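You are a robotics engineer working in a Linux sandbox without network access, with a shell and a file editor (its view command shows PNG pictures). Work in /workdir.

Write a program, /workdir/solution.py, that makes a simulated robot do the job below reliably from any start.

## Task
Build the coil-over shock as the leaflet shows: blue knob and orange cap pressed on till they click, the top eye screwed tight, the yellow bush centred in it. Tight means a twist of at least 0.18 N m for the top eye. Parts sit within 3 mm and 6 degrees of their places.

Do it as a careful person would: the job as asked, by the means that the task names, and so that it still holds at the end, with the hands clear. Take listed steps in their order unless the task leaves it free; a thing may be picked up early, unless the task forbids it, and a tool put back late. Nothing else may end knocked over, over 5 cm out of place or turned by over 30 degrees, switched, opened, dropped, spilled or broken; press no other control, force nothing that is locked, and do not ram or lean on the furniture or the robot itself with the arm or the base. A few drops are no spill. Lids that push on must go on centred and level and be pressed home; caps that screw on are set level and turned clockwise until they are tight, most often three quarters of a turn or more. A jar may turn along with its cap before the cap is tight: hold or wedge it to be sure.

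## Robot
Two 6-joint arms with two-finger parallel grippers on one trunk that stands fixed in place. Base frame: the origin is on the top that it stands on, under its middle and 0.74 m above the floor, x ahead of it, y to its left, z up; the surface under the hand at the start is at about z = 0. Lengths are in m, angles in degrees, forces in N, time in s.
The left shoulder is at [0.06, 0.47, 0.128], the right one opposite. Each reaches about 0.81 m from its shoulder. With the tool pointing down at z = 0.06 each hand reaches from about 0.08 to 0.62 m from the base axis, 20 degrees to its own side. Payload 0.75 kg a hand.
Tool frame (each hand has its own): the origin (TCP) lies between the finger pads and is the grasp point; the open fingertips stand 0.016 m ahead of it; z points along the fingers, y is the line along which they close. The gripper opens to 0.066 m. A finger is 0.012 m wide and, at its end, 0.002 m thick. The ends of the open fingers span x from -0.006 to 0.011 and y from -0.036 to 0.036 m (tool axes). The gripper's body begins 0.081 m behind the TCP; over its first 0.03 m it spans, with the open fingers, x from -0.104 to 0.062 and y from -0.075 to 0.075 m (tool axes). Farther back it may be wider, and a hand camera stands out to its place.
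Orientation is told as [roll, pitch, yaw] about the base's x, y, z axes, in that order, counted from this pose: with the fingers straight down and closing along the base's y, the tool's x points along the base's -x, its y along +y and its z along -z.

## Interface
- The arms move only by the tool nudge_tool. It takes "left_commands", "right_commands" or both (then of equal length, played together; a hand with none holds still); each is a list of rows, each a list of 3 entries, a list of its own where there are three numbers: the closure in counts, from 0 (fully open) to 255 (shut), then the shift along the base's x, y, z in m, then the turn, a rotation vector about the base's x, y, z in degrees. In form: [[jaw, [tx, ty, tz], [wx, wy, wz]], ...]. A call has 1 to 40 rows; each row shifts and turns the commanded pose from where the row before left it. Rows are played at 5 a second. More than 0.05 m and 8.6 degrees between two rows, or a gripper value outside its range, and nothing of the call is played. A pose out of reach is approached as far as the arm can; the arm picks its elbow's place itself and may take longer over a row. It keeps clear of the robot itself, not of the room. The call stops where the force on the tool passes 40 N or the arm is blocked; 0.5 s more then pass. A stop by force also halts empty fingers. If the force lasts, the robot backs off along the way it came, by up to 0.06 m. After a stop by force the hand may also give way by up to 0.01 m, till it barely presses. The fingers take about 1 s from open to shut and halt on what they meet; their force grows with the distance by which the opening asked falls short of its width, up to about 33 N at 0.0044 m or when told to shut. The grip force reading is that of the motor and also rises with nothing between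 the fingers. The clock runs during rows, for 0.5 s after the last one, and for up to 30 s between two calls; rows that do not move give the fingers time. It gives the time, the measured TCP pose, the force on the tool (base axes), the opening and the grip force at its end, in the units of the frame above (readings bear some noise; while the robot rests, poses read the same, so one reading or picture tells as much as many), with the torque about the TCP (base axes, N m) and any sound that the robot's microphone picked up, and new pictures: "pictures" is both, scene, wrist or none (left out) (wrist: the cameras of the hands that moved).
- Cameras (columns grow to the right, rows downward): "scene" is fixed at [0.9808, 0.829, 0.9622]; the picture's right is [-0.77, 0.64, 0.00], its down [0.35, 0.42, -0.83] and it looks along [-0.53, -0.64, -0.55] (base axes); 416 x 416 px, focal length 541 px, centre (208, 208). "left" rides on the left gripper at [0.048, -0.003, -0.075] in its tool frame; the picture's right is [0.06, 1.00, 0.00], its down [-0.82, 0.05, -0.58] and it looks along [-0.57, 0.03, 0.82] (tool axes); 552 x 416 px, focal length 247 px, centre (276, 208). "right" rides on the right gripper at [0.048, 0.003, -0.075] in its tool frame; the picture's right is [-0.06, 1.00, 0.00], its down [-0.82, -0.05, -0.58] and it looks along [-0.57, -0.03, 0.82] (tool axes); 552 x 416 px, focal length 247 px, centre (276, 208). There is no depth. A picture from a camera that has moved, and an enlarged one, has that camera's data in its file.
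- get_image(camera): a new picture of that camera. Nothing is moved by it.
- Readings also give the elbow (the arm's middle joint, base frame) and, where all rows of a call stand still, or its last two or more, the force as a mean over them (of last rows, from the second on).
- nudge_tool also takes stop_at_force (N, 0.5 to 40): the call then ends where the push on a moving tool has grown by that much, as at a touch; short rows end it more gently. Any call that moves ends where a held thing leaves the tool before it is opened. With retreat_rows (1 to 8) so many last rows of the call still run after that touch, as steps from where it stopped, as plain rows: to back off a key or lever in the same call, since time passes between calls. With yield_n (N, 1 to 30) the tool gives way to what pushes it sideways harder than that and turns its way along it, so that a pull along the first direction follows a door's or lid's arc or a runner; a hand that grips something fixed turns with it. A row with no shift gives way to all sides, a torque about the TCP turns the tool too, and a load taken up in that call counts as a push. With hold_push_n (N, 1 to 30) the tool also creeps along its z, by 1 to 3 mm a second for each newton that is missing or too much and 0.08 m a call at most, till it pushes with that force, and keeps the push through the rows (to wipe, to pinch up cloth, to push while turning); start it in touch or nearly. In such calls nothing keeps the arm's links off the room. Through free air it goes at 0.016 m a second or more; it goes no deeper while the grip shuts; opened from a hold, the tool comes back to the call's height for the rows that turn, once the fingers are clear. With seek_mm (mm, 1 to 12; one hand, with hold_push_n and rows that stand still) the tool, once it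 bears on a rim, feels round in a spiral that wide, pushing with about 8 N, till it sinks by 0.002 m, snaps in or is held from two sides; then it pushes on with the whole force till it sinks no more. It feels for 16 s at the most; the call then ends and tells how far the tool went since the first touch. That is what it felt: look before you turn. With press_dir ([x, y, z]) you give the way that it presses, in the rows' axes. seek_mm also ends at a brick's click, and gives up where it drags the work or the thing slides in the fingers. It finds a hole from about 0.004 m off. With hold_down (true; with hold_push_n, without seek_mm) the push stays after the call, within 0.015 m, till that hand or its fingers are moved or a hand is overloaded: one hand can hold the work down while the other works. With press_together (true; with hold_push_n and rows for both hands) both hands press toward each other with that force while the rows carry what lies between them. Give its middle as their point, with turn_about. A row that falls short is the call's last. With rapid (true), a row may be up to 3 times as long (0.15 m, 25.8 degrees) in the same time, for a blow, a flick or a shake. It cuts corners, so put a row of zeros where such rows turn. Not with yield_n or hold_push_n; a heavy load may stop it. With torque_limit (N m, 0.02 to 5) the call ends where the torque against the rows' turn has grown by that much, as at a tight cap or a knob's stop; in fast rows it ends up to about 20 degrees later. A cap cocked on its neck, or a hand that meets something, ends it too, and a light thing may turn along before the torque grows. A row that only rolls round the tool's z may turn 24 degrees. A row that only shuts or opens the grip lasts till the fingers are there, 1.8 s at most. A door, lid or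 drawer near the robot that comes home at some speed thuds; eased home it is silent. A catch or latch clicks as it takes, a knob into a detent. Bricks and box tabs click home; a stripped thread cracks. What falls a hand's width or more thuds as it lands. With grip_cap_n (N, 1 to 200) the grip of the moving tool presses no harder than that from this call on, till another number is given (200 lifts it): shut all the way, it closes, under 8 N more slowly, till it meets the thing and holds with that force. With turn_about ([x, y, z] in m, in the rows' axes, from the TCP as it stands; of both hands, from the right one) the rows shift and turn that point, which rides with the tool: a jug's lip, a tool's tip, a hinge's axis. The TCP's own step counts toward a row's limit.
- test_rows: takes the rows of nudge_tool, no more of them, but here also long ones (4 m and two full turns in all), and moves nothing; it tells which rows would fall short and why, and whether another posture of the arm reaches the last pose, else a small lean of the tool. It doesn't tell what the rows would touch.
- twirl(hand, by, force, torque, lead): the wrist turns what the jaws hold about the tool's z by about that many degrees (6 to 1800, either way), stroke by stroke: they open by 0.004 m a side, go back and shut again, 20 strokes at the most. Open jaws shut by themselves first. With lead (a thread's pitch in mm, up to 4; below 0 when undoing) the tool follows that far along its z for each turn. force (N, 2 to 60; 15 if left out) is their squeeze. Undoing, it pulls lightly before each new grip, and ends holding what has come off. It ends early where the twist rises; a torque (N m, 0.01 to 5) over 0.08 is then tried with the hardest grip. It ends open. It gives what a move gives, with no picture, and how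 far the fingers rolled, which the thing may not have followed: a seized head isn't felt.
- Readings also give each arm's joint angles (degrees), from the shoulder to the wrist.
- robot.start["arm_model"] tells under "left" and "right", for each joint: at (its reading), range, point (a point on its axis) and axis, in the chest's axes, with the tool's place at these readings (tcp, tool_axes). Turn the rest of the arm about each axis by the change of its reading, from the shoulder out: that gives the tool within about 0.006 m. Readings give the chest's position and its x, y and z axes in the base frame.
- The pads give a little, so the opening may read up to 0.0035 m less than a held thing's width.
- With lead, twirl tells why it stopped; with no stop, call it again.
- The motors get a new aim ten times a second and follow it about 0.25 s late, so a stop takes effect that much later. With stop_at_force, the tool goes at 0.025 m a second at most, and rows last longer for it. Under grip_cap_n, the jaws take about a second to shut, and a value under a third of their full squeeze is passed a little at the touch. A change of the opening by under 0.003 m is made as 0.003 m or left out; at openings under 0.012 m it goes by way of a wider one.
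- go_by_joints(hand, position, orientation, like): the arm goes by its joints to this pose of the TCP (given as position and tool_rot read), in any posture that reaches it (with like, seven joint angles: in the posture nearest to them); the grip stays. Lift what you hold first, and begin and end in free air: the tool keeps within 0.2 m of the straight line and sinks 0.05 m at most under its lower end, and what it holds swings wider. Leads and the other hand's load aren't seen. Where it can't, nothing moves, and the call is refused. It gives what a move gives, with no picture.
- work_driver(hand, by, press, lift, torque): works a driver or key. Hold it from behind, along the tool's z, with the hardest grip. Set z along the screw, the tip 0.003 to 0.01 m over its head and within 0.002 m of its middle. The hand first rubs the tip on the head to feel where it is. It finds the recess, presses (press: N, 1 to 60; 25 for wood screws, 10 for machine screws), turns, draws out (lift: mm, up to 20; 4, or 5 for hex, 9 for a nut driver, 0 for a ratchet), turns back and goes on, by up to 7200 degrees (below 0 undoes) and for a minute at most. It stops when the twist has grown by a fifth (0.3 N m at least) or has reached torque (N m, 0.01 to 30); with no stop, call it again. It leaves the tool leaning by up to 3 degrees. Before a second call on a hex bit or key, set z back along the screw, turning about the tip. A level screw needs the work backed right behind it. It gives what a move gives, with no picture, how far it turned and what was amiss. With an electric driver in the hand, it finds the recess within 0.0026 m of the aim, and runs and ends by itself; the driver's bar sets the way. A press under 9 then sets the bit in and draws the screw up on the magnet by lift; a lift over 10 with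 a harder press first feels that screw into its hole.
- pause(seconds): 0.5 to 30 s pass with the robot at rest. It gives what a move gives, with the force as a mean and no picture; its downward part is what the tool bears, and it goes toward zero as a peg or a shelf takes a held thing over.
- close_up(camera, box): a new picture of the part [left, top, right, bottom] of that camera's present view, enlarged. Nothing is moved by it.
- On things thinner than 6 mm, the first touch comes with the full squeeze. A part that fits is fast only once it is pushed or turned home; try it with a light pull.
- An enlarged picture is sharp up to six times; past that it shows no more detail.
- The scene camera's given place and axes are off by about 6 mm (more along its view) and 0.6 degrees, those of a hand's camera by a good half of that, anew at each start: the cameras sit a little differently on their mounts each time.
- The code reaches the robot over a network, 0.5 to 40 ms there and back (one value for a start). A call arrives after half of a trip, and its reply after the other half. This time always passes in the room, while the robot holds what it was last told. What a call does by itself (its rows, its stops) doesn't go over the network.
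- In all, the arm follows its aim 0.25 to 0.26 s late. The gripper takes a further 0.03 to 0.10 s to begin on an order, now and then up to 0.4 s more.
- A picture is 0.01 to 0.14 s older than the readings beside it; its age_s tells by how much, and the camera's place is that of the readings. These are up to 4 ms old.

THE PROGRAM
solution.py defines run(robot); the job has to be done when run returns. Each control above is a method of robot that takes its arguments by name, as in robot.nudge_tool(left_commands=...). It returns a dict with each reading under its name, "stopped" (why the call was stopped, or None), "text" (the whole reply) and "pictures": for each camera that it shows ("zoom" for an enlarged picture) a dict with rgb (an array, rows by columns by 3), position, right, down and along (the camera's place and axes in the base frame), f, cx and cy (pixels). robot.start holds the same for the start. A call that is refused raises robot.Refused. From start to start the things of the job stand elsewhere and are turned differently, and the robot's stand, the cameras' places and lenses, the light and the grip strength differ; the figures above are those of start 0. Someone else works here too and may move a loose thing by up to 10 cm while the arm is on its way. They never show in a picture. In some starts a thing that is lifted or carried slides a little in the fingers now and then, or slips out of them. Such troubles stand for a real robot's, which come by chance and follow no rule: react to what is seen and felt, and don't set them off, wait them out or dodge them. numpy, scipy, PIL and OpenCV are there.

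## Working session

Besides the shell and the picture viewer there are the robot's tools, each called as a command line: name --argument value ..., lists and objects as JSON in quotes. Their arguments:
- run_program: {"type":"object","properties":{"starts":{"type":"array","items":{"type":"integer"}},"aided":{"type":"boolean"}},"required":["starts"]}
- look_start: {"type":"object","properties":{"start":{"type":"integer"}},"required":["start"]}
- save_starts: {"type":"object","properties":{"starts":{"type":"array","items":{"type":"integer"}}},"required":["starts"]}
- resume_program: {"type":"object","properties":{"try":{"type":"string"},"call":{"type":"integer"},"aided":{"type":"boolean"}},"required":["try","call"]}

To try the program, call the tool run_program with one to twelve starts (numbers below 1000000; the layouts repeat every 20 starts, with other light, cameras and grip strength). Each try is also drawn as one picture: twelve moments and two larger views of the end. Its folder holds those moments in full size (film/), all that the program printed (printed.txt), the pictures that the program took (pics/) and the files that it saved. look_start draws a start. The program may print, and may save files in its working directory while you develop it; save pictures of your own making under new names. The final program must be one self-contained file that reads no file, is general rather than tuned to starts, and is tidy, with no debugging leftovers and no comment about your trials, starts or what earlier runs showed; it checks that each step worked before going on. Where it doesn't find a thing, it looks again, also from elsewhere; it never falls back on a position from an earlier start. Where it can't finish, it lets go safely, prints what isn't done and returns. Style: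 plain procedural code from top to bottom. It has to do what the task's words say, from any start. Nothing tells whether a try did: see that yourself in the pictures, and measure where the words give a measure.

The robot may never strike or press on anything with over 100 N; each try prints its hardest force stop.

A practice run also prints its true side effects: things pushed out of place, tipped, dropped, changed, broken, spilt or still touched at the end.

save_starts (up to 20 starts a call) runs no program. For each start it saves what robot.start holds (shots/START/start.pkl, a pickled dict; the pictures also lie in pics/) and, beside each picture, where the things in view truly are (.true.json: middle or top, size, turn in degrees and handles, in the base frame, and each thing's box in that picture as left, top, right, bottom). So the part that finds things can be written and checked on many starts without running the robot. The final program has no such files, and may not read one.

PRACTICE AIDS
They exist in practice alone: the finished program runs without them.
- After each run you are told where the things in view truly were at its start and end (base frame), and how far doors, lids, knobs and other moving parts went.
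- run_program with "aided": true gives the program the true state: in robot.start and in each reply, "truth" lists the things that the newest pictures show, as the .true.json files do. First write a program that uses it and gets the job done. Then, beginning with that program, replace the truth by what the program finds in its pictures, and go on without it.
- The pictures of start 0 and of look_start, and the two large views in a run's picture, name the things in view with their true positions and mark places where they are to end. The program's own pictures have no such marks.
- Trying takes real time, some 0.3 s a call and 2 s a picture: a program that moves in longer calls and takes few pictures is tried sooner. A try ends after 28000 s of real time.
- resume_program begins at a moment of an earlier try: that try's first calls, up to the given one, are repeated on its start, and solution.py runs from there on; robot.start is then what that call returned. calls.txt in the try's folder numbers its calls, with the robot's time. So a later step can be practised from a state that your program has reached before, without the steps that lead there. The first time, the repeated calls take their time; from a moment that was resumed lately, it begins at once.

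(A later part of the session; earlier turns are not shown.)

View /workdir/tmp/a.png

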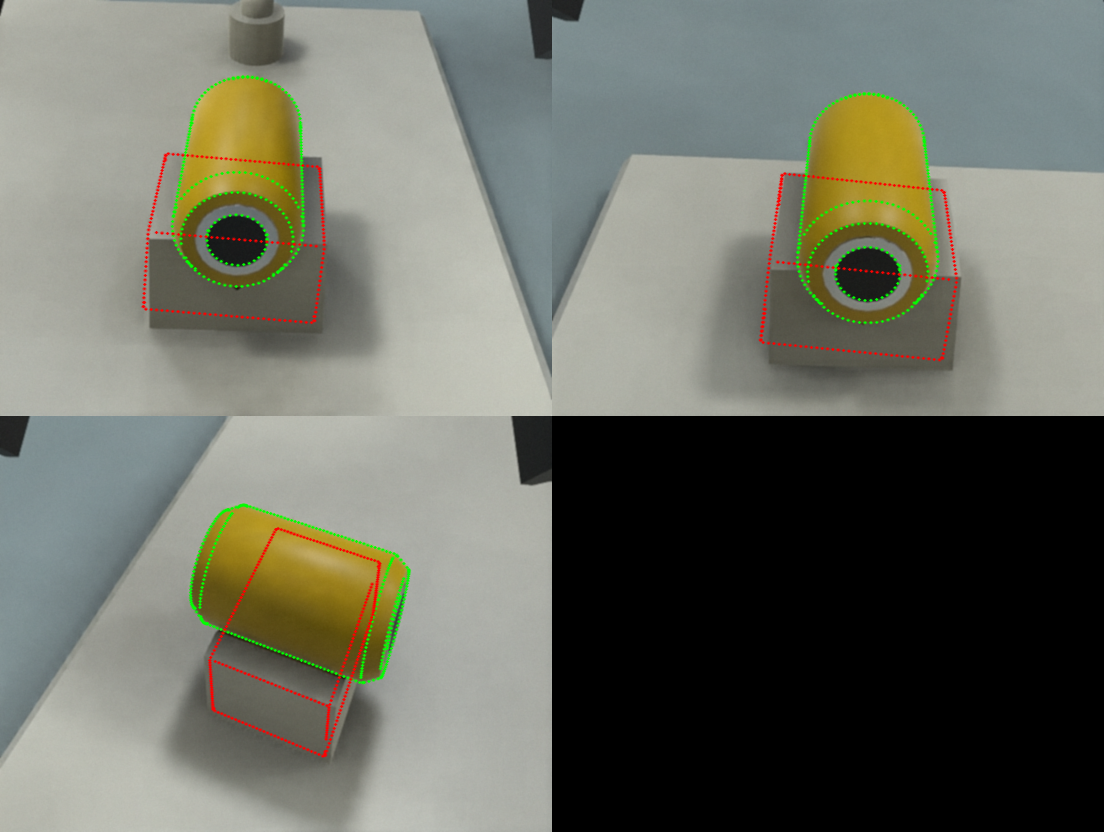

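```bash
cd /workdir && ls && wc -l src/*.py && cat resume.txt && cat exp.py && cat src/p0*.py src/p1*.py
```

```text
__pycache__
build.py
core.py
dv.py
exp.py
kin.py
old
pics
resume.txt
runs
shapes.py
shots
solution.py
src
start0
tmp
vis.py
   42 src/dev.py
   99 src/p0_head.py
  126 src/p1_shapes.py
  292 src/p2_vision.py
  139 src/p3_model.py
  185 src/p4_motion.py
  232 src/p5_plan.py
  210 src/p6_find.py
  119 src/p7_handle.py
  200 src/p8a_mount.py
  120 src/p8b_eye.py
   65 src/p9_run.py
 1829 total
/workdir/runs/025_start10/state_bush_647.pkl /workdir/exp.py
w['side']=0; w['done']=list(PARTS)[:11]; w['mounted'].pop('cone',None)
assemble(w)
"""Build the coil-over shock on its jig, in the order of the leaflet.

The jig and the parts are found by fitting their shapes to the edges in the pictures. Each such
fit also corrects a model of the arms, whose readings are some millimetres and degrees off.
Poses are 4 x 4 matrices in the base frame; shapes are given in millimetres.
"""
import cv2
import numpy as np
from scipy.spatial import ConvexHull
from scipy.spatial.transform import Rotation

MM = 0.001
DEG = np.pi / 180
UP = np.array([0.0, 0.0, 1.0])
RNG = np.random.default_rng(0)


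# ---------------------------------------------------------------------------------------------
# Geometry
# ---------------------------------------------------------------------------------------------

def norm(v):
    return np.linalg.norm(v, axis=-1)


def unit(v):
    return v / (norm(v)[..., None] + 1e-12)


def ramp(x, low, high):
    return np.clip((x - low) / (high - low), 0, 1)


def wrap(angle, period=2 * np.pi):
    return (angle + period / 2) % period - period / 2


def grid(xs, ys, zs):
    return np.stack(np.meshgrid(xs, ys, zs, indexing='ij'), -1).reshape(-1, 3).astype(float)


def rot(vector):
    return Rotation.from_rotvec(vector).as_matrix()


def rotvec(R):
    return Rotation.from_matrix(R).as_rotvec()


def ry(angle):
    c, s = np.cos(angle), np.sin(angle)
    return np.array([[c, 0, s], [0, 1.0, 0], [-s, 0, c]])


def rz(angle):
    c, s = np.cos(angle), np.sin(angle)
    return np.array([[c, -s, 0], [s, c, 0], [0, 0, 1.0]])


def heading(v):
    return np.arctan2(v[1], v[0])


def pose(R=np.eye(3), place=(0, 0, 0)):
    T = np.eye(4)
    T[:3, :3], T[:3, 3] = R, place
    return T


def inv(T):
    return pose(T[:3, :3].T, -T[:3, :3].T @ T[:3, 3])


def apply(T, points):
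    return np.asarray(points) @ T[:3, :3].T + T[:3, 3]


def shifted(T, shift):
    return pose(T[:3, :3], T[:3, 3] + shift)


def nudged(T, change):
    """T after a shift and a turn about its own origin, both in base axes."""
    return pose(rot(change[3:]) @ T[:3, :3], T[:3, 3] + change[:3])


def gap(T, T0):
    """The change that takes T0 to T."""
    return np.r_[T[:3, 3] - T0[:3, 3], rotvec(T[:3, :3] @ T0[:3, :3].T)]


def lean(T):
    """The angle between a pose's z axis and the vertical."""
    return np.arccos(np.clip(T[2, 2], -1, 1))


def spread(mm, degrees):
    """Covariance of a pose from the standard deviations of its shift and turn."""
    return np.diag(np.r_[np.ones(3) * mm * MM, np.ones(3) * degrees * DEG] ** 2)
# ---------------------------------------------------------------------------------------------
# Shapes
# ---------------------------------------------------------------------------------------------

def lathe(profile, colour='', T=np.eye(4)):
    """A body of revolution, from the corners r, z, r, z, ... of its section."""
    return dict(profile=np.reshape(profile, (-1, 2)) * MM, T=T, colour=colour)


def block(corners, colour=''):
    """A convex body."""
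    corners = np.asarray(corners) * MM
    hull = ConvexHull(corners)
    lines = [corners[np.intersect1d(hull.simplices[i], hull.simplices[j])]
             for i, others in enumerate(hull.neighbors) for j in others
             if j > i and hull.equations[i, :3] @ hull.equations[j, :3] < 0.999]
    return dict(planes=hull.equations, lines=lines, colour=colour)


def tube(inner, outer, height, colour=''):
    return lathe([inner, 0, outer, 0, outer, height, inner, height], colour)


def coil(radius, wire, turns, levels, colour):
    """A spring whose wire passes the given heights after the given numbers of turns."""
    t = np.linspace(0, turns[-1], int(turns[-1] * 2 * np.pi * radius / wire * 1.5))
    path = np.c_[radius * np.cos(2 * np.pi * t), radius * np.sin(2 * np.pi * t),
                 np.interp(t, turns, levels)]
    return dict(wire=path * MM, radius=wire * MM, colour=colour)


def sunk(shape):
    """A shape as it shows on the table, whose mat hides its foot."""
    return [dict(body, profile=np.maximum(body['profile'], [0, TABLE_TOP]))
            if 'profile' in body and body['T'][2, 2] == 1 else body for body in shape]


TABLE_TOP = 2 * MM
BOARD_TOP = 12 * MM
PEG_TOP = 22 * MM
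ROD_TIP = 258.3 * MM
BODY_TOP = 172.7 * MM
STEM_TOP = 131.5 * MM
RESERVOIR = np.array([85, 0, 0]) * MM
BOLTS = grid([-36, 132], [-44, 44], [0]) * MM
SIDEWAYS = rot([np.pi / 2, 0, 0])
EYE_MIDDLE = np.array([0, 0, 31]) * MM

JIG = [
    lathe([0, 52.3, 21, 52.3, 21, 82.6, 0, 82.6]),
    lathe([0, 82.6, 16.5, 82.6, 16.5, 165.4, 0, 165.4], 'dark'),
    lathe([0, 165.4, 14.1, 165.4, 14.1, 169.1, 11, 172.7, 5.9, 172.7, 5.9, 241.6, 4.8, 242.5,
           4.8, 257.2, 4, 258.3, 0, 258.3]),
    lathe([0, 52.2, 17.9, 52.2, 17.9, 118.2, 15, 122.3, 0, 122.3], 'gold', pose(place=RESERVOIR)),
    lathe([0, 122.3, 3.5, 122.3, 3.5, 131.5, 0, 131.5], '', pose(place=RESERVOIR)),
    block(grid([-46.9, 142.9], [-55, 55], [2, 10.4]), 'dark'),
    block(grid([-18.2, 18.2], [-23, -11.4], [12.8, 48.1]), 'blue'),
    block(grid([-18.2, 18.2], [11.4, 23], [12.8, 48.1]), 'blue'),
] + [lathe([0, 12.4, 7.7, 12.4, 7.7, 13.4, 0, 13.4], 'gold', pose(place=p)) for p in BOLTS]

SHAPE = {
    'knob': [lathe([0, 0, 12, 0, 12, 13, 9.7, 15, 0, 15], 'blue')],
    'ring': [lathe([18.8, 0, 27.9, 0, 27.9, 11.3, 27.3, 12, 18.8, 12, 17.3, 10.5, 17.3, 1.5],
                   'gold')],
    'seat': [lathe([17.6, 0, 26.8, 0, 27.5, 0.7, 27.5, 3.3, 26.8, 4, 20.4, 4, 18.8, 9, 17.6, 9],
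                   'pale')],
    'helper': [coil(23, 2.37, [0, 0.85, 2.65, 3.5], [2.3, 5.3, 22.6, 25.6], 'blue')],
    'coupler': [lathe([17.7, 0, 18.8, 0, 20.4, 5, 27.5, 5.5, 27.5, 12.5, 20.4, 13, 18.8, 18,
                       17.7, 18], 'dark')],
    'cap': [lathe([14.3, 0, 16.9, 0, 16.9, 11.4, 16.3, 12, 7.2, 12, 6.4, 11.3, 6.4, 8, 14.3, 8],
                  'orange')],
    'packer': [lathe([6.4, 0, 15.5, 0, 15.5, 4.4, 15, 5, 7.2, 5, 6.4, 4.2], 'green')],
    'cone': [lathe([6.3, 0, 15.3, 0, 15.3, 14.4, 12.3, 15.4, 9.9, 30, 6.3, 30], 'gold')],
    'spring': [coil(24, 3, [0, 0.85, 6.15, 7], [3, 7, 95, 99], 'red')],
    'perch': [lathe([6.3, 0, 18.8, 0, 20.4, 5, 27.5, 5.5, 27.5, 12.3, 26.8, 13, 7.2, 13, 6.3, 12],
                    'pale')],
    'eye': [lathe([10.6, -10, 16, -10, 16, 10, 10.6, 10], 'dark', pose(SIDEWAYS, EYE_MIDDLE)),
            lathe([0, 0, 11, 0, 11, 16.5, 0, 16.5], 'dark')],
    'bush': [lathe([4.5, -16, 8.4, -16, 10, -13.5, 10, 13.5, 8.4, 16, 4.5, 16], 'gold',
                   pose(SIDEWAYS, [0, 0, 10 * MM]))],
}

# Parts that aren't round: a round stand-in to search with, and the yaws in which they can stand.
STAND_IN = {'helper': ([tube(21, 25, 26, 'blue')], np.arange(0, 360, 60) * DEG),
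            'spring': ([tube(21, 26, 100, 'red')], np.arange(0, 360, 45) * DEG),
            'eye': ([tube(0, 13, 45, 'dark')], np.arange(0, 180, 30) * DEG),
            'bush': ([tube(0, 13, 17, 'gold')], np.arange(0, 180, 30) * DEG)}

# For each part, in the leaflet's order: the arm that mounts it and the tilt of the fingers. Then,
# in millimetres: its radius and height, its width in the grip, the height of the fingertips above
# its foot, and the radius of the peg on which it is kept; and the levels of its foot where its way
# gets narrow, where it rests unforced, and when it is home.
PARTS = {name: dict(arm=arm, tilt=tilt * DEG, **dict(zip(
    ('radius', 'height', 'width', 'low', 'peg', 'ledge', 'rest', 'level'), np.array(sizes) * MM)))
    for name, arm, tilt, *sizes in [
        ('knob', 'far', 30, 12, 15, 24, 4, 0, 131.5, 123.5, 122.6),
        ('ring', 'near', 50, 28, 12, 55.8, 3, 0, 165.5, 82.6, 82.6),
        ('seat', 'far', 45, 27.5, 9, 55, -2.5, 20, 165.5, 94.6, 94.6),
        ('helper', 'near', 45, 26, 28, 52, 10, 0, 165.5, 98.6, 98.6),
        ('coupler', 'far', 45, 27.5, 18, 55, 5.5, 0, 165.5, 121.6, 121.6),
        ('cap', 'far', 35, 17, 12, 34, 3, 0, 252.3, 166, 165.4),
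        ('packer', 'far', 35, 15.5, 5, 31, -2, 9, 258.3, 177.4, 177.4),
        ('cone', 'near', 35, 15.5, 30, 31, 4, 0, 258.3, 182.4, 182.4),
        ('spring', 'near', 30, 27.5, 102, 55, 78, 0, 180, 134.6, 134.6),
        ('perch', 'near', 25, 27.5, 13, 55, 5.5, 0, 258.3, 231.6, 231.6),
        ('eye', 'far', 35, 17, 47, 32, 26, 9, 258.3, 249.2, 244.6),
        ('bush', 'far', 40, 19, 20, 20, 4.5, 14, 8.5, -16, -16)]}

# The bush goes on end first: this end stands for its foot.
LEADING_END = {name: pose() for name in PARTS} | dict(bush=pose(SIDEWAYS, [0, 16 * MM, 10 * MM]))

FINGERTIP = np.array([[-1, 0, 15.5], [11, 0, 15.5]]) * MM
FINGER_LINES = np.array([[[10.3, 0, 14.5], [-0.3, 0, 14.8]], [[-0.7, 0, 13.5], [-7.3, 0, -24]],
                         [[10.3, 0, 13], [16.5, 11.8, -16.3]], [[9.4, 0, -21.5], [13.8, 0, -37.8]]])
FINGER_SOLIDS = [
    block(np.r_[grid([-1.5, 11.5], [-0.3, 2], [15.5]), grid([-15, 23], [-0.3, 24], [-45]),
                grid([-15, 23], [-0.3, 24], [-70])]),
    block(np.r_[grid([20, 29], [-0.3, 34], [-46]), grid([20, 36], [-0.3, 34], [-57, -70])]),
]
MIRROR = np.diag([1.0, -1, 1, 1])


def finger_outline(width):
    """The fingers' sharp edges, in the tool frame."""
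    lines = FINGER_LINES * MM + [0, width / 2, 0]
    return [dict(lines=np.r_[lines, lines * [1, -1, 1]], colour='')]
```

```bash
cd /workdir && cat src/p2*.py src/p3*.py
```

```text
# ---------------------------------------------------------------------------------------------
# Fitting shapes to pictures
# ---------------------------------------------------------------------------------------------

HUES = dict(gold=(37, 11, 0.3, 0.5), blue=(-135, 20, 0.25, 0.45), red=(0, 11, 0.35, 0.55),
            orange=(15, 9, 0.3, 0.45), green=(130, 30, 0.2, 0.35))


def project(view, points):
    """Pixels and depths of points."""
    local = apply(inv(view['T']), points)
    depth = local[..., 2]
    return view['centre'] + view['f'] * local[..., :2] / np.maximum(depth, 1e-4)[..., None], depth


def in_picture(view, points, margin=3):
    uv, depth = project(view, points)
    size = np.array(view['rgb'].shape[1::-1]) - 1
    return (depth > 0.02) & (uv > margin).all(-1) & (uv < size - margin).all(-1)


def sample(image, uv):
    where = np.clip(uv, -9, 9999).astype(np.float32).reshape(len(uv), -1, 2)
    values = cv2.remap(image, where[..., 0], where[..., 1], cv2.INTER_LINEAR,
                       borderMode=cv2.BORDER_REPLICATE)
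    return values.reshape(uv.shape[:-1] + image.shape[2:])


def table_colour(view):
    """The table's colour in this picture, which serves as its white."""
    points = grid(np.linspace(0, 0.33, 23), np.linspace(-0.4, 0.4, 55), [0])
    seen = sample(view['rgb'], project(view, points)[0])[in_picture(view, points)]
    red, green, blue = seen.T
    seen = seen[(green > 1.02 * red) & (blue < 1.25 * green) & (green > 70)]
    if len(seen) < 20:
        return view['white']
    return np.median(seen[seen[:, 1] >= np.percentile(seen[:, 1], 30)], 0)


def layer(view, name):
    """A map made from the picture: edge directions, or how well each pixel has a colour."""
    if name in view['layers']:
        return view['layers'][name]
    if name == 'soft':
        out = cv2.GaussianBlur(view['rgb'], (0, 0), 0.7)
    elif name == 'fine':
        level = np.log(cv2.GaussianBlur(view['rgb'], (0, 0), 1.2) + 40)
        gx, gy = cv2.Sobel(level, -1, 1, 0) / 8, cv2.Sobel(level, -1, 0, 1) / 8
        out = np.dstack([(gx * gx - gy * gy).sum(2), (2 * gx * gy).sum(2)])
        out = out / (norm(out)[..., None] + 0.025 ** 2)
    elif name == 'coarse':
        out = 1.5 * cv2.GaussianBlur(layer(view, 'fine'), (0, 0), 3)
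    elif name == 'hsv':
        even = (layer(view, 'soft') + 6) / (view['white'] + 6)
        r, g, b = np.moveaxis(even, 2, 0)
        value = even.max(2)
        out = np.dstack([np.arctan2(3 ** 0.5 * (g - b), 2 * r - g - b) / DEG,
                         (value - even.min(2)) / np.maximum(value, 0.25), value])
    else:
        hue, saturation, value = np.moveaxis(layer(view, 'hsv'), 2, 0)
        if name in HUES:
            middle, half, dull, full = HUES[name]
            out = ramp(abs(wrap(hue - middle, 360)), half + 8, half) * ramp(saturation, dull, full)
        elif name == 'dark':
            out = ramp(value, 0.7, 0.45) * ramp(saturation, 0.55, 0.4)
        else:
            out = ramp(value, 0.5, 0.65) * ramp(saturation, 0.25, 0.15)
    view['layers'][name] = out.astype(np.float32)
    return view['layers'][name]


def cast_lathe(body, eye, rays):
    o, d = apply(inv(body['T']), eye), rays @ body['T'][:3, :3]
    (r0, z0), (r1, z1) = body['profile'].T, np.roll(body['profile'], -1, 0).T
    flat = abs(z1 - z0) < 1e-6
    slope = (r1 - r0) / np.where(flat, 1, z1 - z0)
    radius, growth = r0 + slope * (o[2] - z0), slope * d[:, 2:]
    a = (d[:, :2] ** 2).sum(1, keepdims=True) - growth ** 2
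    b = (d[:, :2] @ o[:2])[:, None] - radius * growth
    root = np.sqrt(b * b - a * (o[:2] @ o[:2] - radius ** 2))
    t = (z0 - o[2]) / d[:, 2:]
    r = np.hypot(o[0] + t * d[:, :1], o[1] + t * d[:, 1:2])
    hits = [np.where(flat & (t > 0) & ((r - r0) * (r - r1) <= 0), t, np.inf)]
    for t in ((-b - root) / a, (-b + root) / a):
        z = o[2] + t * d[:, 2:]
        hit = ~flat & (t > 0) & ((z - z0) * (z - z1) <= 0) & (r0 + r1 > 0)
        hits.append(np.where(hit, t, np.inf))
    return np.hstack(hits).min(1)


def cast_block(body, eye, rays):
    slope = rays @ body['planes'][:, :3].T
    t = -(body['planes'] @ np.r_[eye, 1]) / slope
    enter, leave = np.where(slope < 0, t, 0).max(1), np.where(slope > 0, t, np.inf).min(1)
    return np.where(enter < leave, enter, np.inf)


def cast_wire(body, eye, rays):
    beads = body['wire'] - eye
    along = rays @ beads.T
    inside = body['radius'] ** 2 - ((beads ** 2).sum(1) - along ** 2)
    return np.where(inside > 0, along - np.sqrt(inside), np.inf).min(1)


def cast(shape, eye, rays):
    """How far unit rays go till they meet a shape."""
    reach = np.full(len(rays), np.inf)
    with np.errstate(all='ignore'):
        for body in shape:
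            for kind, caster in (('profile', cast_lathe), ('planes', cast_block),
                                 ('wire', cast_wire)):
                if kind in body:
                    reach = np.minimum(reach, caster(body, eye, rays))
    return reach


def along_line(a, b, step):
    """Rows of point and direction."""
    count = max(1, int(norm(b - a) / step))
    points = a + np.outer((np.arange(count) + 0.5) / count, b - a)
    return np.c_[points, np.tile(unit(b - a), (count, 1))]


def body_edges(body, eye, step):
    """Points and directions on a body's rims and on its outline as seen from the eye."""
    if 'lines' in body:
        return np.vstack([along_line(a, b, step) for a, b in body['lines']])
    if 'wire' in body:
        every = max(1, round(step / norm(body['wire'][1] - body['wire'][0])))
        points, runs = body['wire'][::every], unit(np.gradient(body['wire'], axis=0))[::every]
        aside = unit(np.cross(points - eye, runs)) * body['radius']
        return np.r_[np.c_[points + aside, runs], np.c_[points - aside, runs]]
    o = apply(inv(body['T']), eye)
    rows = []
    for (r0, z0), (r1, z1) in zip(body['profile'], np.roll(body['profile'], -1, 0)):
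        if r0 > 0:
            count = max(8, int(2 * np.pi * r0 / step))
            a = heading(o) + (np.arange(count) + 0.5) * 2 * np.pi / count
            c, s = np.cos(a), np.sin(a)
            rows.append(np.c_[r0 * c, r0 * s, z0 + 0 * a, -s, c, 0 * a])
        if abs(z1 - z0) > step / 2 and r0 + r1 > 0:
            cosine = (r0 + (r1 - r0) / (z1 - z0) * (o[2] - z0)) / max(norm(o[:2]), 1e-6)
            for side in (1, -1) if abs(cosine) < 1 else ():
                R = rz(heading(o) + side * np.arccos(cosine))
                rows.append(along_line(R @ [r0, 0, z0], R @ [r1, 0, z1], step))
    rows = np.vstack(rows)
    return np.c_[apply(body['T'], rows[:, :3]), rows[:, 3:] @ body['T'][:3, :3].T]


def unhidden(view, points):
    """Which points lie in the picture with nothing known in front of them."""
    seen = in_picture(view, points)
    eye = view['T'][:3, 3]
    for shape, T in view['screens']:
        rays = points[seen] - eye
        seen[seen] = cast(shape, apply(inv(T), eye), unit(rays) @ T[:3, :3]) > norm(rays) - MM
    return seen


def visible_edges(view, shape, T, spacing=4.0):
    """The edges of a shape that the view should show, every few pixels, in the shape's frame."""
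    eye = apply(inv(T), view['T'][:3, 3])
    step = spacing * max(norm(eye - [0, 0, np.clip(eye[2], 0, 0.1)]), 0.06) / view['f']
    found = [body_edges(body, eye, step) for body in shape]
    colour = np.repeat([body['colour'] for body in shape], [len(rows) for rows in found])
    points, runs = np.hsplit(np.vstack(found), 2)
    rays = points - eye
    across = np.cross(unit(rays), runs)
    keep = np.flatnonzero(unhidden(view, apply(T, points)) & (norm(across) > 0.15))
    across = unit(across)
    sides = np.array([cast(shape, eye, unit(rays[keep] + s * across[keep])) - norm(rays[keep])
                      for s in (0.2 * MM, -0.2 * MM)])
    across[keep] *= np.where(sides[1] > sides[0], -1, 1)[:, None]
    outline = (sides > 0.1).sum(0) == 1
    chosen = sides.max(0) > -MM
    if outline.any():
        uv = project(view, apply(T, points[keep]))[0]
        chosen &= outline | (norm(uv[:, None] - uv[outline]).min(1) > 0.7 * spacing)
    keep = keep[chosen]
    return dict(points=points[keep], runs=runs[keep], across=across[keep],
                outline=outline[chosen], colour=colour[keep])


def picture_edges(view, edges, T):
    """Pixels and outward normals of edges, and how they move along these with the pose."""
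    points = apply(T, edges['points'])
    uv, depth = project(view, points)
    run, out = [project(view, apply(T, edges['points'] + 0.1 * MM * edges[key]))[0] - uv
                for key in ('runs', 'across')]
    normals = unit(run[:, ::-1] * [-1, 1])
    normals *= np.sign((out * normals).sum(1))[:, None]
    slope = np.c_[normals * view['f'], -(normals * (uv - view['centre'])).sum(1)] / depth[:, None]
    slope = slope @ view['T'][:3, :3].T
    return uv, normals, np.c_[slope, np.cross(points - T[:3, 3], slope)]


def support(view, edges, normals, uv, level):
    """How well each of several sets of pixels lies on edges of the right direction and colour."""
    nx, ny = normals.T
    score = np.maximum((sample(layer(view, level), uv) * np.c_[nx ** 2 - ny ** 2, 2 * nx * ny])
                       .sum(-1), 0)
    for colour in set(edges['colour'][edges['outline']]) - {''}:
        k = edges['outline'] & (edges['colour'] == colour)
        out = (4 if level == 'coarse' else 2) * normals[k]
        tint = layer(view, colour)
        score[:, k] += 0.7 * sample(tint, uv[:, k] - out) - 0.5 * sample(tint, uv[:, k] + out)
    weights = 1.0 + edges['outline']
    return score @ weights / weights.sum()


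def nearby_steps(view, uv, normals, reach=6):
    """Offsets and strengths of the colour steps along each normal."""
    offsets = np.arange(-reach - 2, reach + 3.0)
    line = uv[:, None] + offsets[:, None] * normals[:, None]
    aside = 1.5 * normals[:, None, ::-1] * [1, -1]
    colours = sum(sample(layer(view, 'soft'), line + k * aside) for k in (-1, 0, 1)) / 3
    rise = norm(colours[:, 2:] - colours[:, :-2])
    a, b, c = rise[:, :-2], rise[:, 1:-1], rise[:, 2:]
    contrast = (b / (colours[:, 2:-2].mean(2) + 40)) ** 2
    peak = np.clip(0.5 * (a - c) / np.minimum(a - 2 * b + c, -1e-6), -0.5, 0.5)
    return offsets[2:-2] + peak, np.where((b > a) & (b >= c), contrast / (contrast + 0.01), 0)


def best_peaks(scores, count):
    scores = scores.astype(np.float32)
    peaks = np.argwhere(scores == cv2.dilate(scores, np.ones((5, 5))))
    return tuple(peaks[np.argsort(-scores[tuple(peaks.T)])[:count]].T)


def rough_fits(view, shape, T0, cov, count):
    """Likely poses within the spread: slide the shape over the picture, then sample around."""
    edges = visible_edges(view, shape, T0, 6.0)
    if len(edges['points']) < 10:
        return []
    some = RNG.permutation(len(edges['points']))[:160]
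    edges = {key: values[some] for key, values in edges.items()}
    uv, normals, J = picture_edges(view, edges, T0)
    prior = np.linalg.inv(cov)
    reach = np.clip(3 * np.percentile((J @ cov * J).sum(1), 80) ** 0.5, 4, 120)
    steps = np.arange(-reach, reach + 1, max(2, reach / 25))
    slides = np.stack(np.meshgrid(steps, steps), -1)
    changes = slides @ np.linalg.solve(J.T @ J + 100 * prior, J.T @ normals).T
    scores = support(view, edges, normals, uv + slides.reshape(-1, 1, 2), 'coarse')
    scores = scores.reshape(slides.shape[:2]) - 0.004 * (changes @ prior * changes).sum(-1)
    arms = edges['points'] @ T0[:3, :3].T
    found = []
    for mean in changes[best_peaks(scores, count)]:
        scatter = np.linalg.inv(prior + J.T @ J / len(J) / 100)
        for level in 3 * ['coarse'] + 4 * ['fine']:
            tried = np.r_[[mean], mean + RNG.normal(size=(300, 6)) @ np.linalg.cholesky(scatter).T]
            points = arms @ rot(-tried[:, 3:]) + (T0[:3, 3] + tried[:, :3])[:, None]
            score = support(view, edges, normals, project(view, points)[0], level)
            best = tried[np.argsort(0.004 * (tried @ prior * tried).sum(1) - score)[:20]]
            mean, scatter = (best[0] + best.mean(0)) / 2, 0.25 * scatter + 0.75 * np.cov(best.T)
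        found.append(nudged(T0, mean))
    return found


def fine_fit(view, shape, T, T0, cov):
    """Draw the shape's edges onto the nearest colour steps."""
    prior = np.linalg.inv(cov)
    for widths in ((2, 1.7, 1.4, 1.2, 1.2), (1.2, 1, 0.8, 0.8, 0.8, 0.8)):
        edges = visible_edges(view, shape, T)
        if len(edges['points']) < 10:
            return None
        uv, normals, J = picture_edges(view, edges, T)
        offsets, strength = nearby_steps(view, uv, normals)
        weights = 1.0 + edges['outline']
        back, change = gap(T0, T), np.zeros(6)
        for width in widths:
            pull = strength * np.exp(-0.5 * ((offsets - (J @ change)[:, None]) / width) ** 2)
            trust = weights / (pull.sum(1) + 0.15) / (12.5 * width ** 2)
            info = J.T * (trust * pull.sum(1)) @ J
            change = np.linalg.solve(info + prior,
                                     J.T @ (trust * (pull * offsets).sum(1)) + prior @ back)
        T = nudged(T, change)
    hits = (strength * np.exp(-0.5 * (offsets - (J @ change)[:, None]) ** 2)).max(1)
    score = hits @ weights / weights.sum()
    surprise = (change - back) @ prior @ (change - back)
    uv = project(view, apply(T, edges['points']))[0]
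    rank = score + 0.5 * support(view, edges, normals, uv[None], 'fine')[0] - 0.005 * surprise
    return dict(T=T, info=info, score=score, rank=rank, surprise=surprise, count=len(hits))


def best_of(fits):
    return max((f for f in fits if f), key=lambda f: f['rank'], default=None)


def fit(view, shape, T0, cov, tries=2):
    """The pose of a shape that is expected at T0 with this covariance, or None."""
    starts = [T0] + (rough_fits(view, shape, T0, cov, tries) if tries else [])
    return best_of(fine_fit(view, shape, T, T0, cov) for T in starts)
# ---------------------------------------------------------------------------------------------
# The arms' geometry and its errors
# ---------------------------------------------------------------------------------------------

HANDS = ('left', 'right')
SHOULDER = dict(left=np.array([0.06, 0.47, 0.128]), right=np.array([0.06, -0.47, 0.128]))
JOINT_SIGN = dict(left=np.array([-1, 1, 1, -1, 1, -1]), right=np.ones(6))
UPPER_ARM, FOREARM, WRIST_TO_TCP = np.array([0.06, 0, 0.3]), 0.3, 0.1997
JOINT_LOW = np.array([-170, -95, 16, -150, -100, -165]) * DEG
JOINT_HIGH = np.array([170, 66, 168, 150, 123, 165]) * DEG
STIFFNESS = np.array([150, 270, 350, 100, 150, 40])
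TOOL_AT_ZERO = np.diag([-1.0, 1, -1])

# The errors that are estimated: for each arm its joints' zeros, its base's shift and lean, the
# give of elbow and wrist, and the camera's mount; then the scene camera, the jig's place, and
# how the part that is held sits in the fingers.
ARM_ERRORS = np.r_[np.array([1, 0.5, 1, 3, 1.5, 2.5]) * DEG, np.array([4, 4, 2]) * MM,
                   0.4 * DEG, 0.4 * DEG, 0.6 * DEG, 0.2 * DEG, 3 * [3.5 * MM], 3 * [0.3 * DEG]]
ERRORS = np.r_[ARM_ERRORS, ARM_ERRORS, 3 * [7 * MM], 3 * [0.6 * DEG], 0.015, 0.015, 3 * DEG,
               np.zeros(6)]
SLOT = dict(left=slice(0, 19), right=slice(19, 38), scene=slice(38, 44), jig=slice(44, 47),
            grip=slice(47, 53))


def chain(hand, q):
    """The tool's nominal pose, and a point on each joint's axis and that axis."""
    waist = rz(q[0])
    upper = waist @ ry(q[1])
    fore = upper @ ry(q[2])
    wrist = fore @ rz(q[3]) @ ry(q[4])
    shoulder = SHOULDER[hand]
    elbow = shoulder + upper @ UPPER_ARM
    centre = elbow + FOREARM * fore[:, 2]
    T = pose(wrist @ rz(q[5]), centre + WRIST_TO_TCP * wrist[:, 2])
    axes = np.array([UP, upper[:, 1], fore[:, 1], fore[:, 2], wrist[:, 1], wrist[:, 2]])
    return T, np.array([shoulder, shoulder, elbow, centre, centre, centre]), axes


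def jacobian(hand, q):
    T, points, axes = chain(hand, q)
    return np.r_[np.cross(axes, T[:3, 3] - points).T, axes.T]


def levers(q):
    """How far the upper arm, the forearm and the hand each reach out sideways."""
    pitch = q[1] + q[2]
    hand = np.sin(pitch) * np.cos(q[4]) + np.cos(pitch) * np.sin(q[4]) * np.cos(q[3])
    return np.array([(ry(q[1]) @ UPPER_ARM)[0], FOREARM * np.sin(pitch), WRIST_TO_TCP * hand])


def base_error(hand, x):
    errors = x[SLOT[hand]]
    R = rot(np.r_[errors[9:11], 0])
    return pose(R, SHOULDER[hand] + errors[6:9] - R @ SHOULDER[hand])


def tool_pose(hand, q, x):
    """The tool's true pose at these joint readings, given the errors x."""
    errors = x[SLOT[hand]]
    _, fore, tool = levers(q) / [1, FOREARM, WRIST_TO_TCP]
    give = np.array([0, 0, errors[11] * (fore + 0.35 * tool - 1.1), 0, errors[12] * tool, 0])
    return base_error(hand, x) @ chain(hand, q + errors[:6] + give)[0]


def jig_pose(x):
    along, aside, yaw = x[SLOT['jig']]
    return pose(rz(yaw), [along, aside, 0])


def grip_pose(arm, x):
    """The held part's pose in the tool frame."""
    slip = x[SLOT['grip']]
    return arm['grip'] @ pose(rot(slip[3:]), slip[:3])


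def converge(hand, T, q, forward, slack=8 * DEG):
    """Joints near q that bring forward(q) to T; the wrist doesn't swing for a slight turn."""
    weights = np.r_[3 * [1 / (0.1 * MM)], 3 * [1 / (0.2 * DEG)]]
    seed = q
    for _ in range(4):
        A = np.r_[jacobian(hand, q) * weights[:, None], np.eye(6) / slack]
        b = np.r_[gap(T, forward(q)) * weights, (seed - q) / slack]
        q = q + np.linalg.lstsq(A, b, rcond=None)[0]
    return q


def posture(hand, T, x):
    """Joint readings for a true pose, with the elbow up and the forearm little rolled, or None."""
    T = inv(base_error(hand, x)) @ T
    centre = T[:3, 3] - WRIST_TO_TCP * T[:3, 2] - SHOULDER[hand]
    out, upper, kink = norm(centre[:2]), norm(UPPER_ARM), np.arctan2(UPPER_ARM[0], UPPER_ARM[2])
    cosine = (centre @ centre - upper ** 2 - FOREARM ** 2) / (2 * upper * FOREARM)
    if abs(cosine) > 1 or out < 0.06:
        return None
    bend = np.arccos(cosine)
    rise = np.arctan2(out, centre[2]) - np.arctan2(FOREARM * np.sin(bend), upper + FOREARM * cosine)
    R = (rz(heading(centre)) @ ry(rise + bend)).T @ T[:3, :3]
    roll = wrap(heading(R[:, 2]), np.pi) if norm(R[:2, 2]) > 0.03 else 0.0
    R = rz(roll).T @ R
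    pitch = np.arctan2(R[0, 2], R[2, 2])
    q = np.array([heading(centre), rise - kink, bend + kink, roll, pitch,
                  heading((ry(pitch).T @ R)[:, 0])]) - x[SLOT[hand]][:6]
    return q if (q > JOINT_LOW).all() and (q < JOINT_HIGH).all() else None


def camera_pose(view, x):
    """The true pose of the camera that took a picture, given the errors x."""
    camera = view['camera']
    mount = x[SLOT[camera]][-6:]
    T = view['given'] @ pose(rot(mount[3:]), mount[:3])
    if camera == 'scene':
        return T
    return tool_pose(camera, view['q'], x) @ inv(chain(camera, view['q'])[0]) @ T


def sight(w, view, shape, where, slack, tries=2):
    """Fit a shape that should lie at where(x), give or take the slack and the model's doubt."""
    x = w['x']
    view['T'] = camera_pose(view, x)
    T0, J = where(x), np.zeros((6, len(x)))
    for i in range(len(x)) if view['camera'] == 'scene' else np.r_[SLOT[view['camera']], 44:53]:
        other = x + 1e-5 * np.eye(len(x))[i]
        J[:, i] = gap(view['T'] @ inv(camera_pose(view, other)) @ where(other), T0) / 1e-5
    cov = J @ w['doubt'] @ J.T + slack
    found = fit(view, shape, T0, cov, tries)
    return found and dict(found, expected=T0, J=J, cov=cov, local=inv(view['T']) @ found['T'])


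def learn(w, view, found):
    """Correct the errors by a sighting, and give the thing's true pose."""
    prior = np.linalg.inv(found['cov'])
    gain = w['doubt'] @ found['J'].T @ prior
    w['x'] = w['x'] + gain @ gap(found['T'], found['expected'])
    w['doubt'] = w['doubt'] - gain @ (found['cov'] - np.linalg.inv(found['info'] + prior)) @ gain.T
    if view['camera'] in HANDS:
        drifting = np.r_[SLOT[view['camera']]][:11]
        w['doubt'][drifting, drifting] += (0.02 * ERRORS[drifting]) ** 2
    view['T'] = camera_pose(view, w['x'])
    return view['T'] @ found['local']
```

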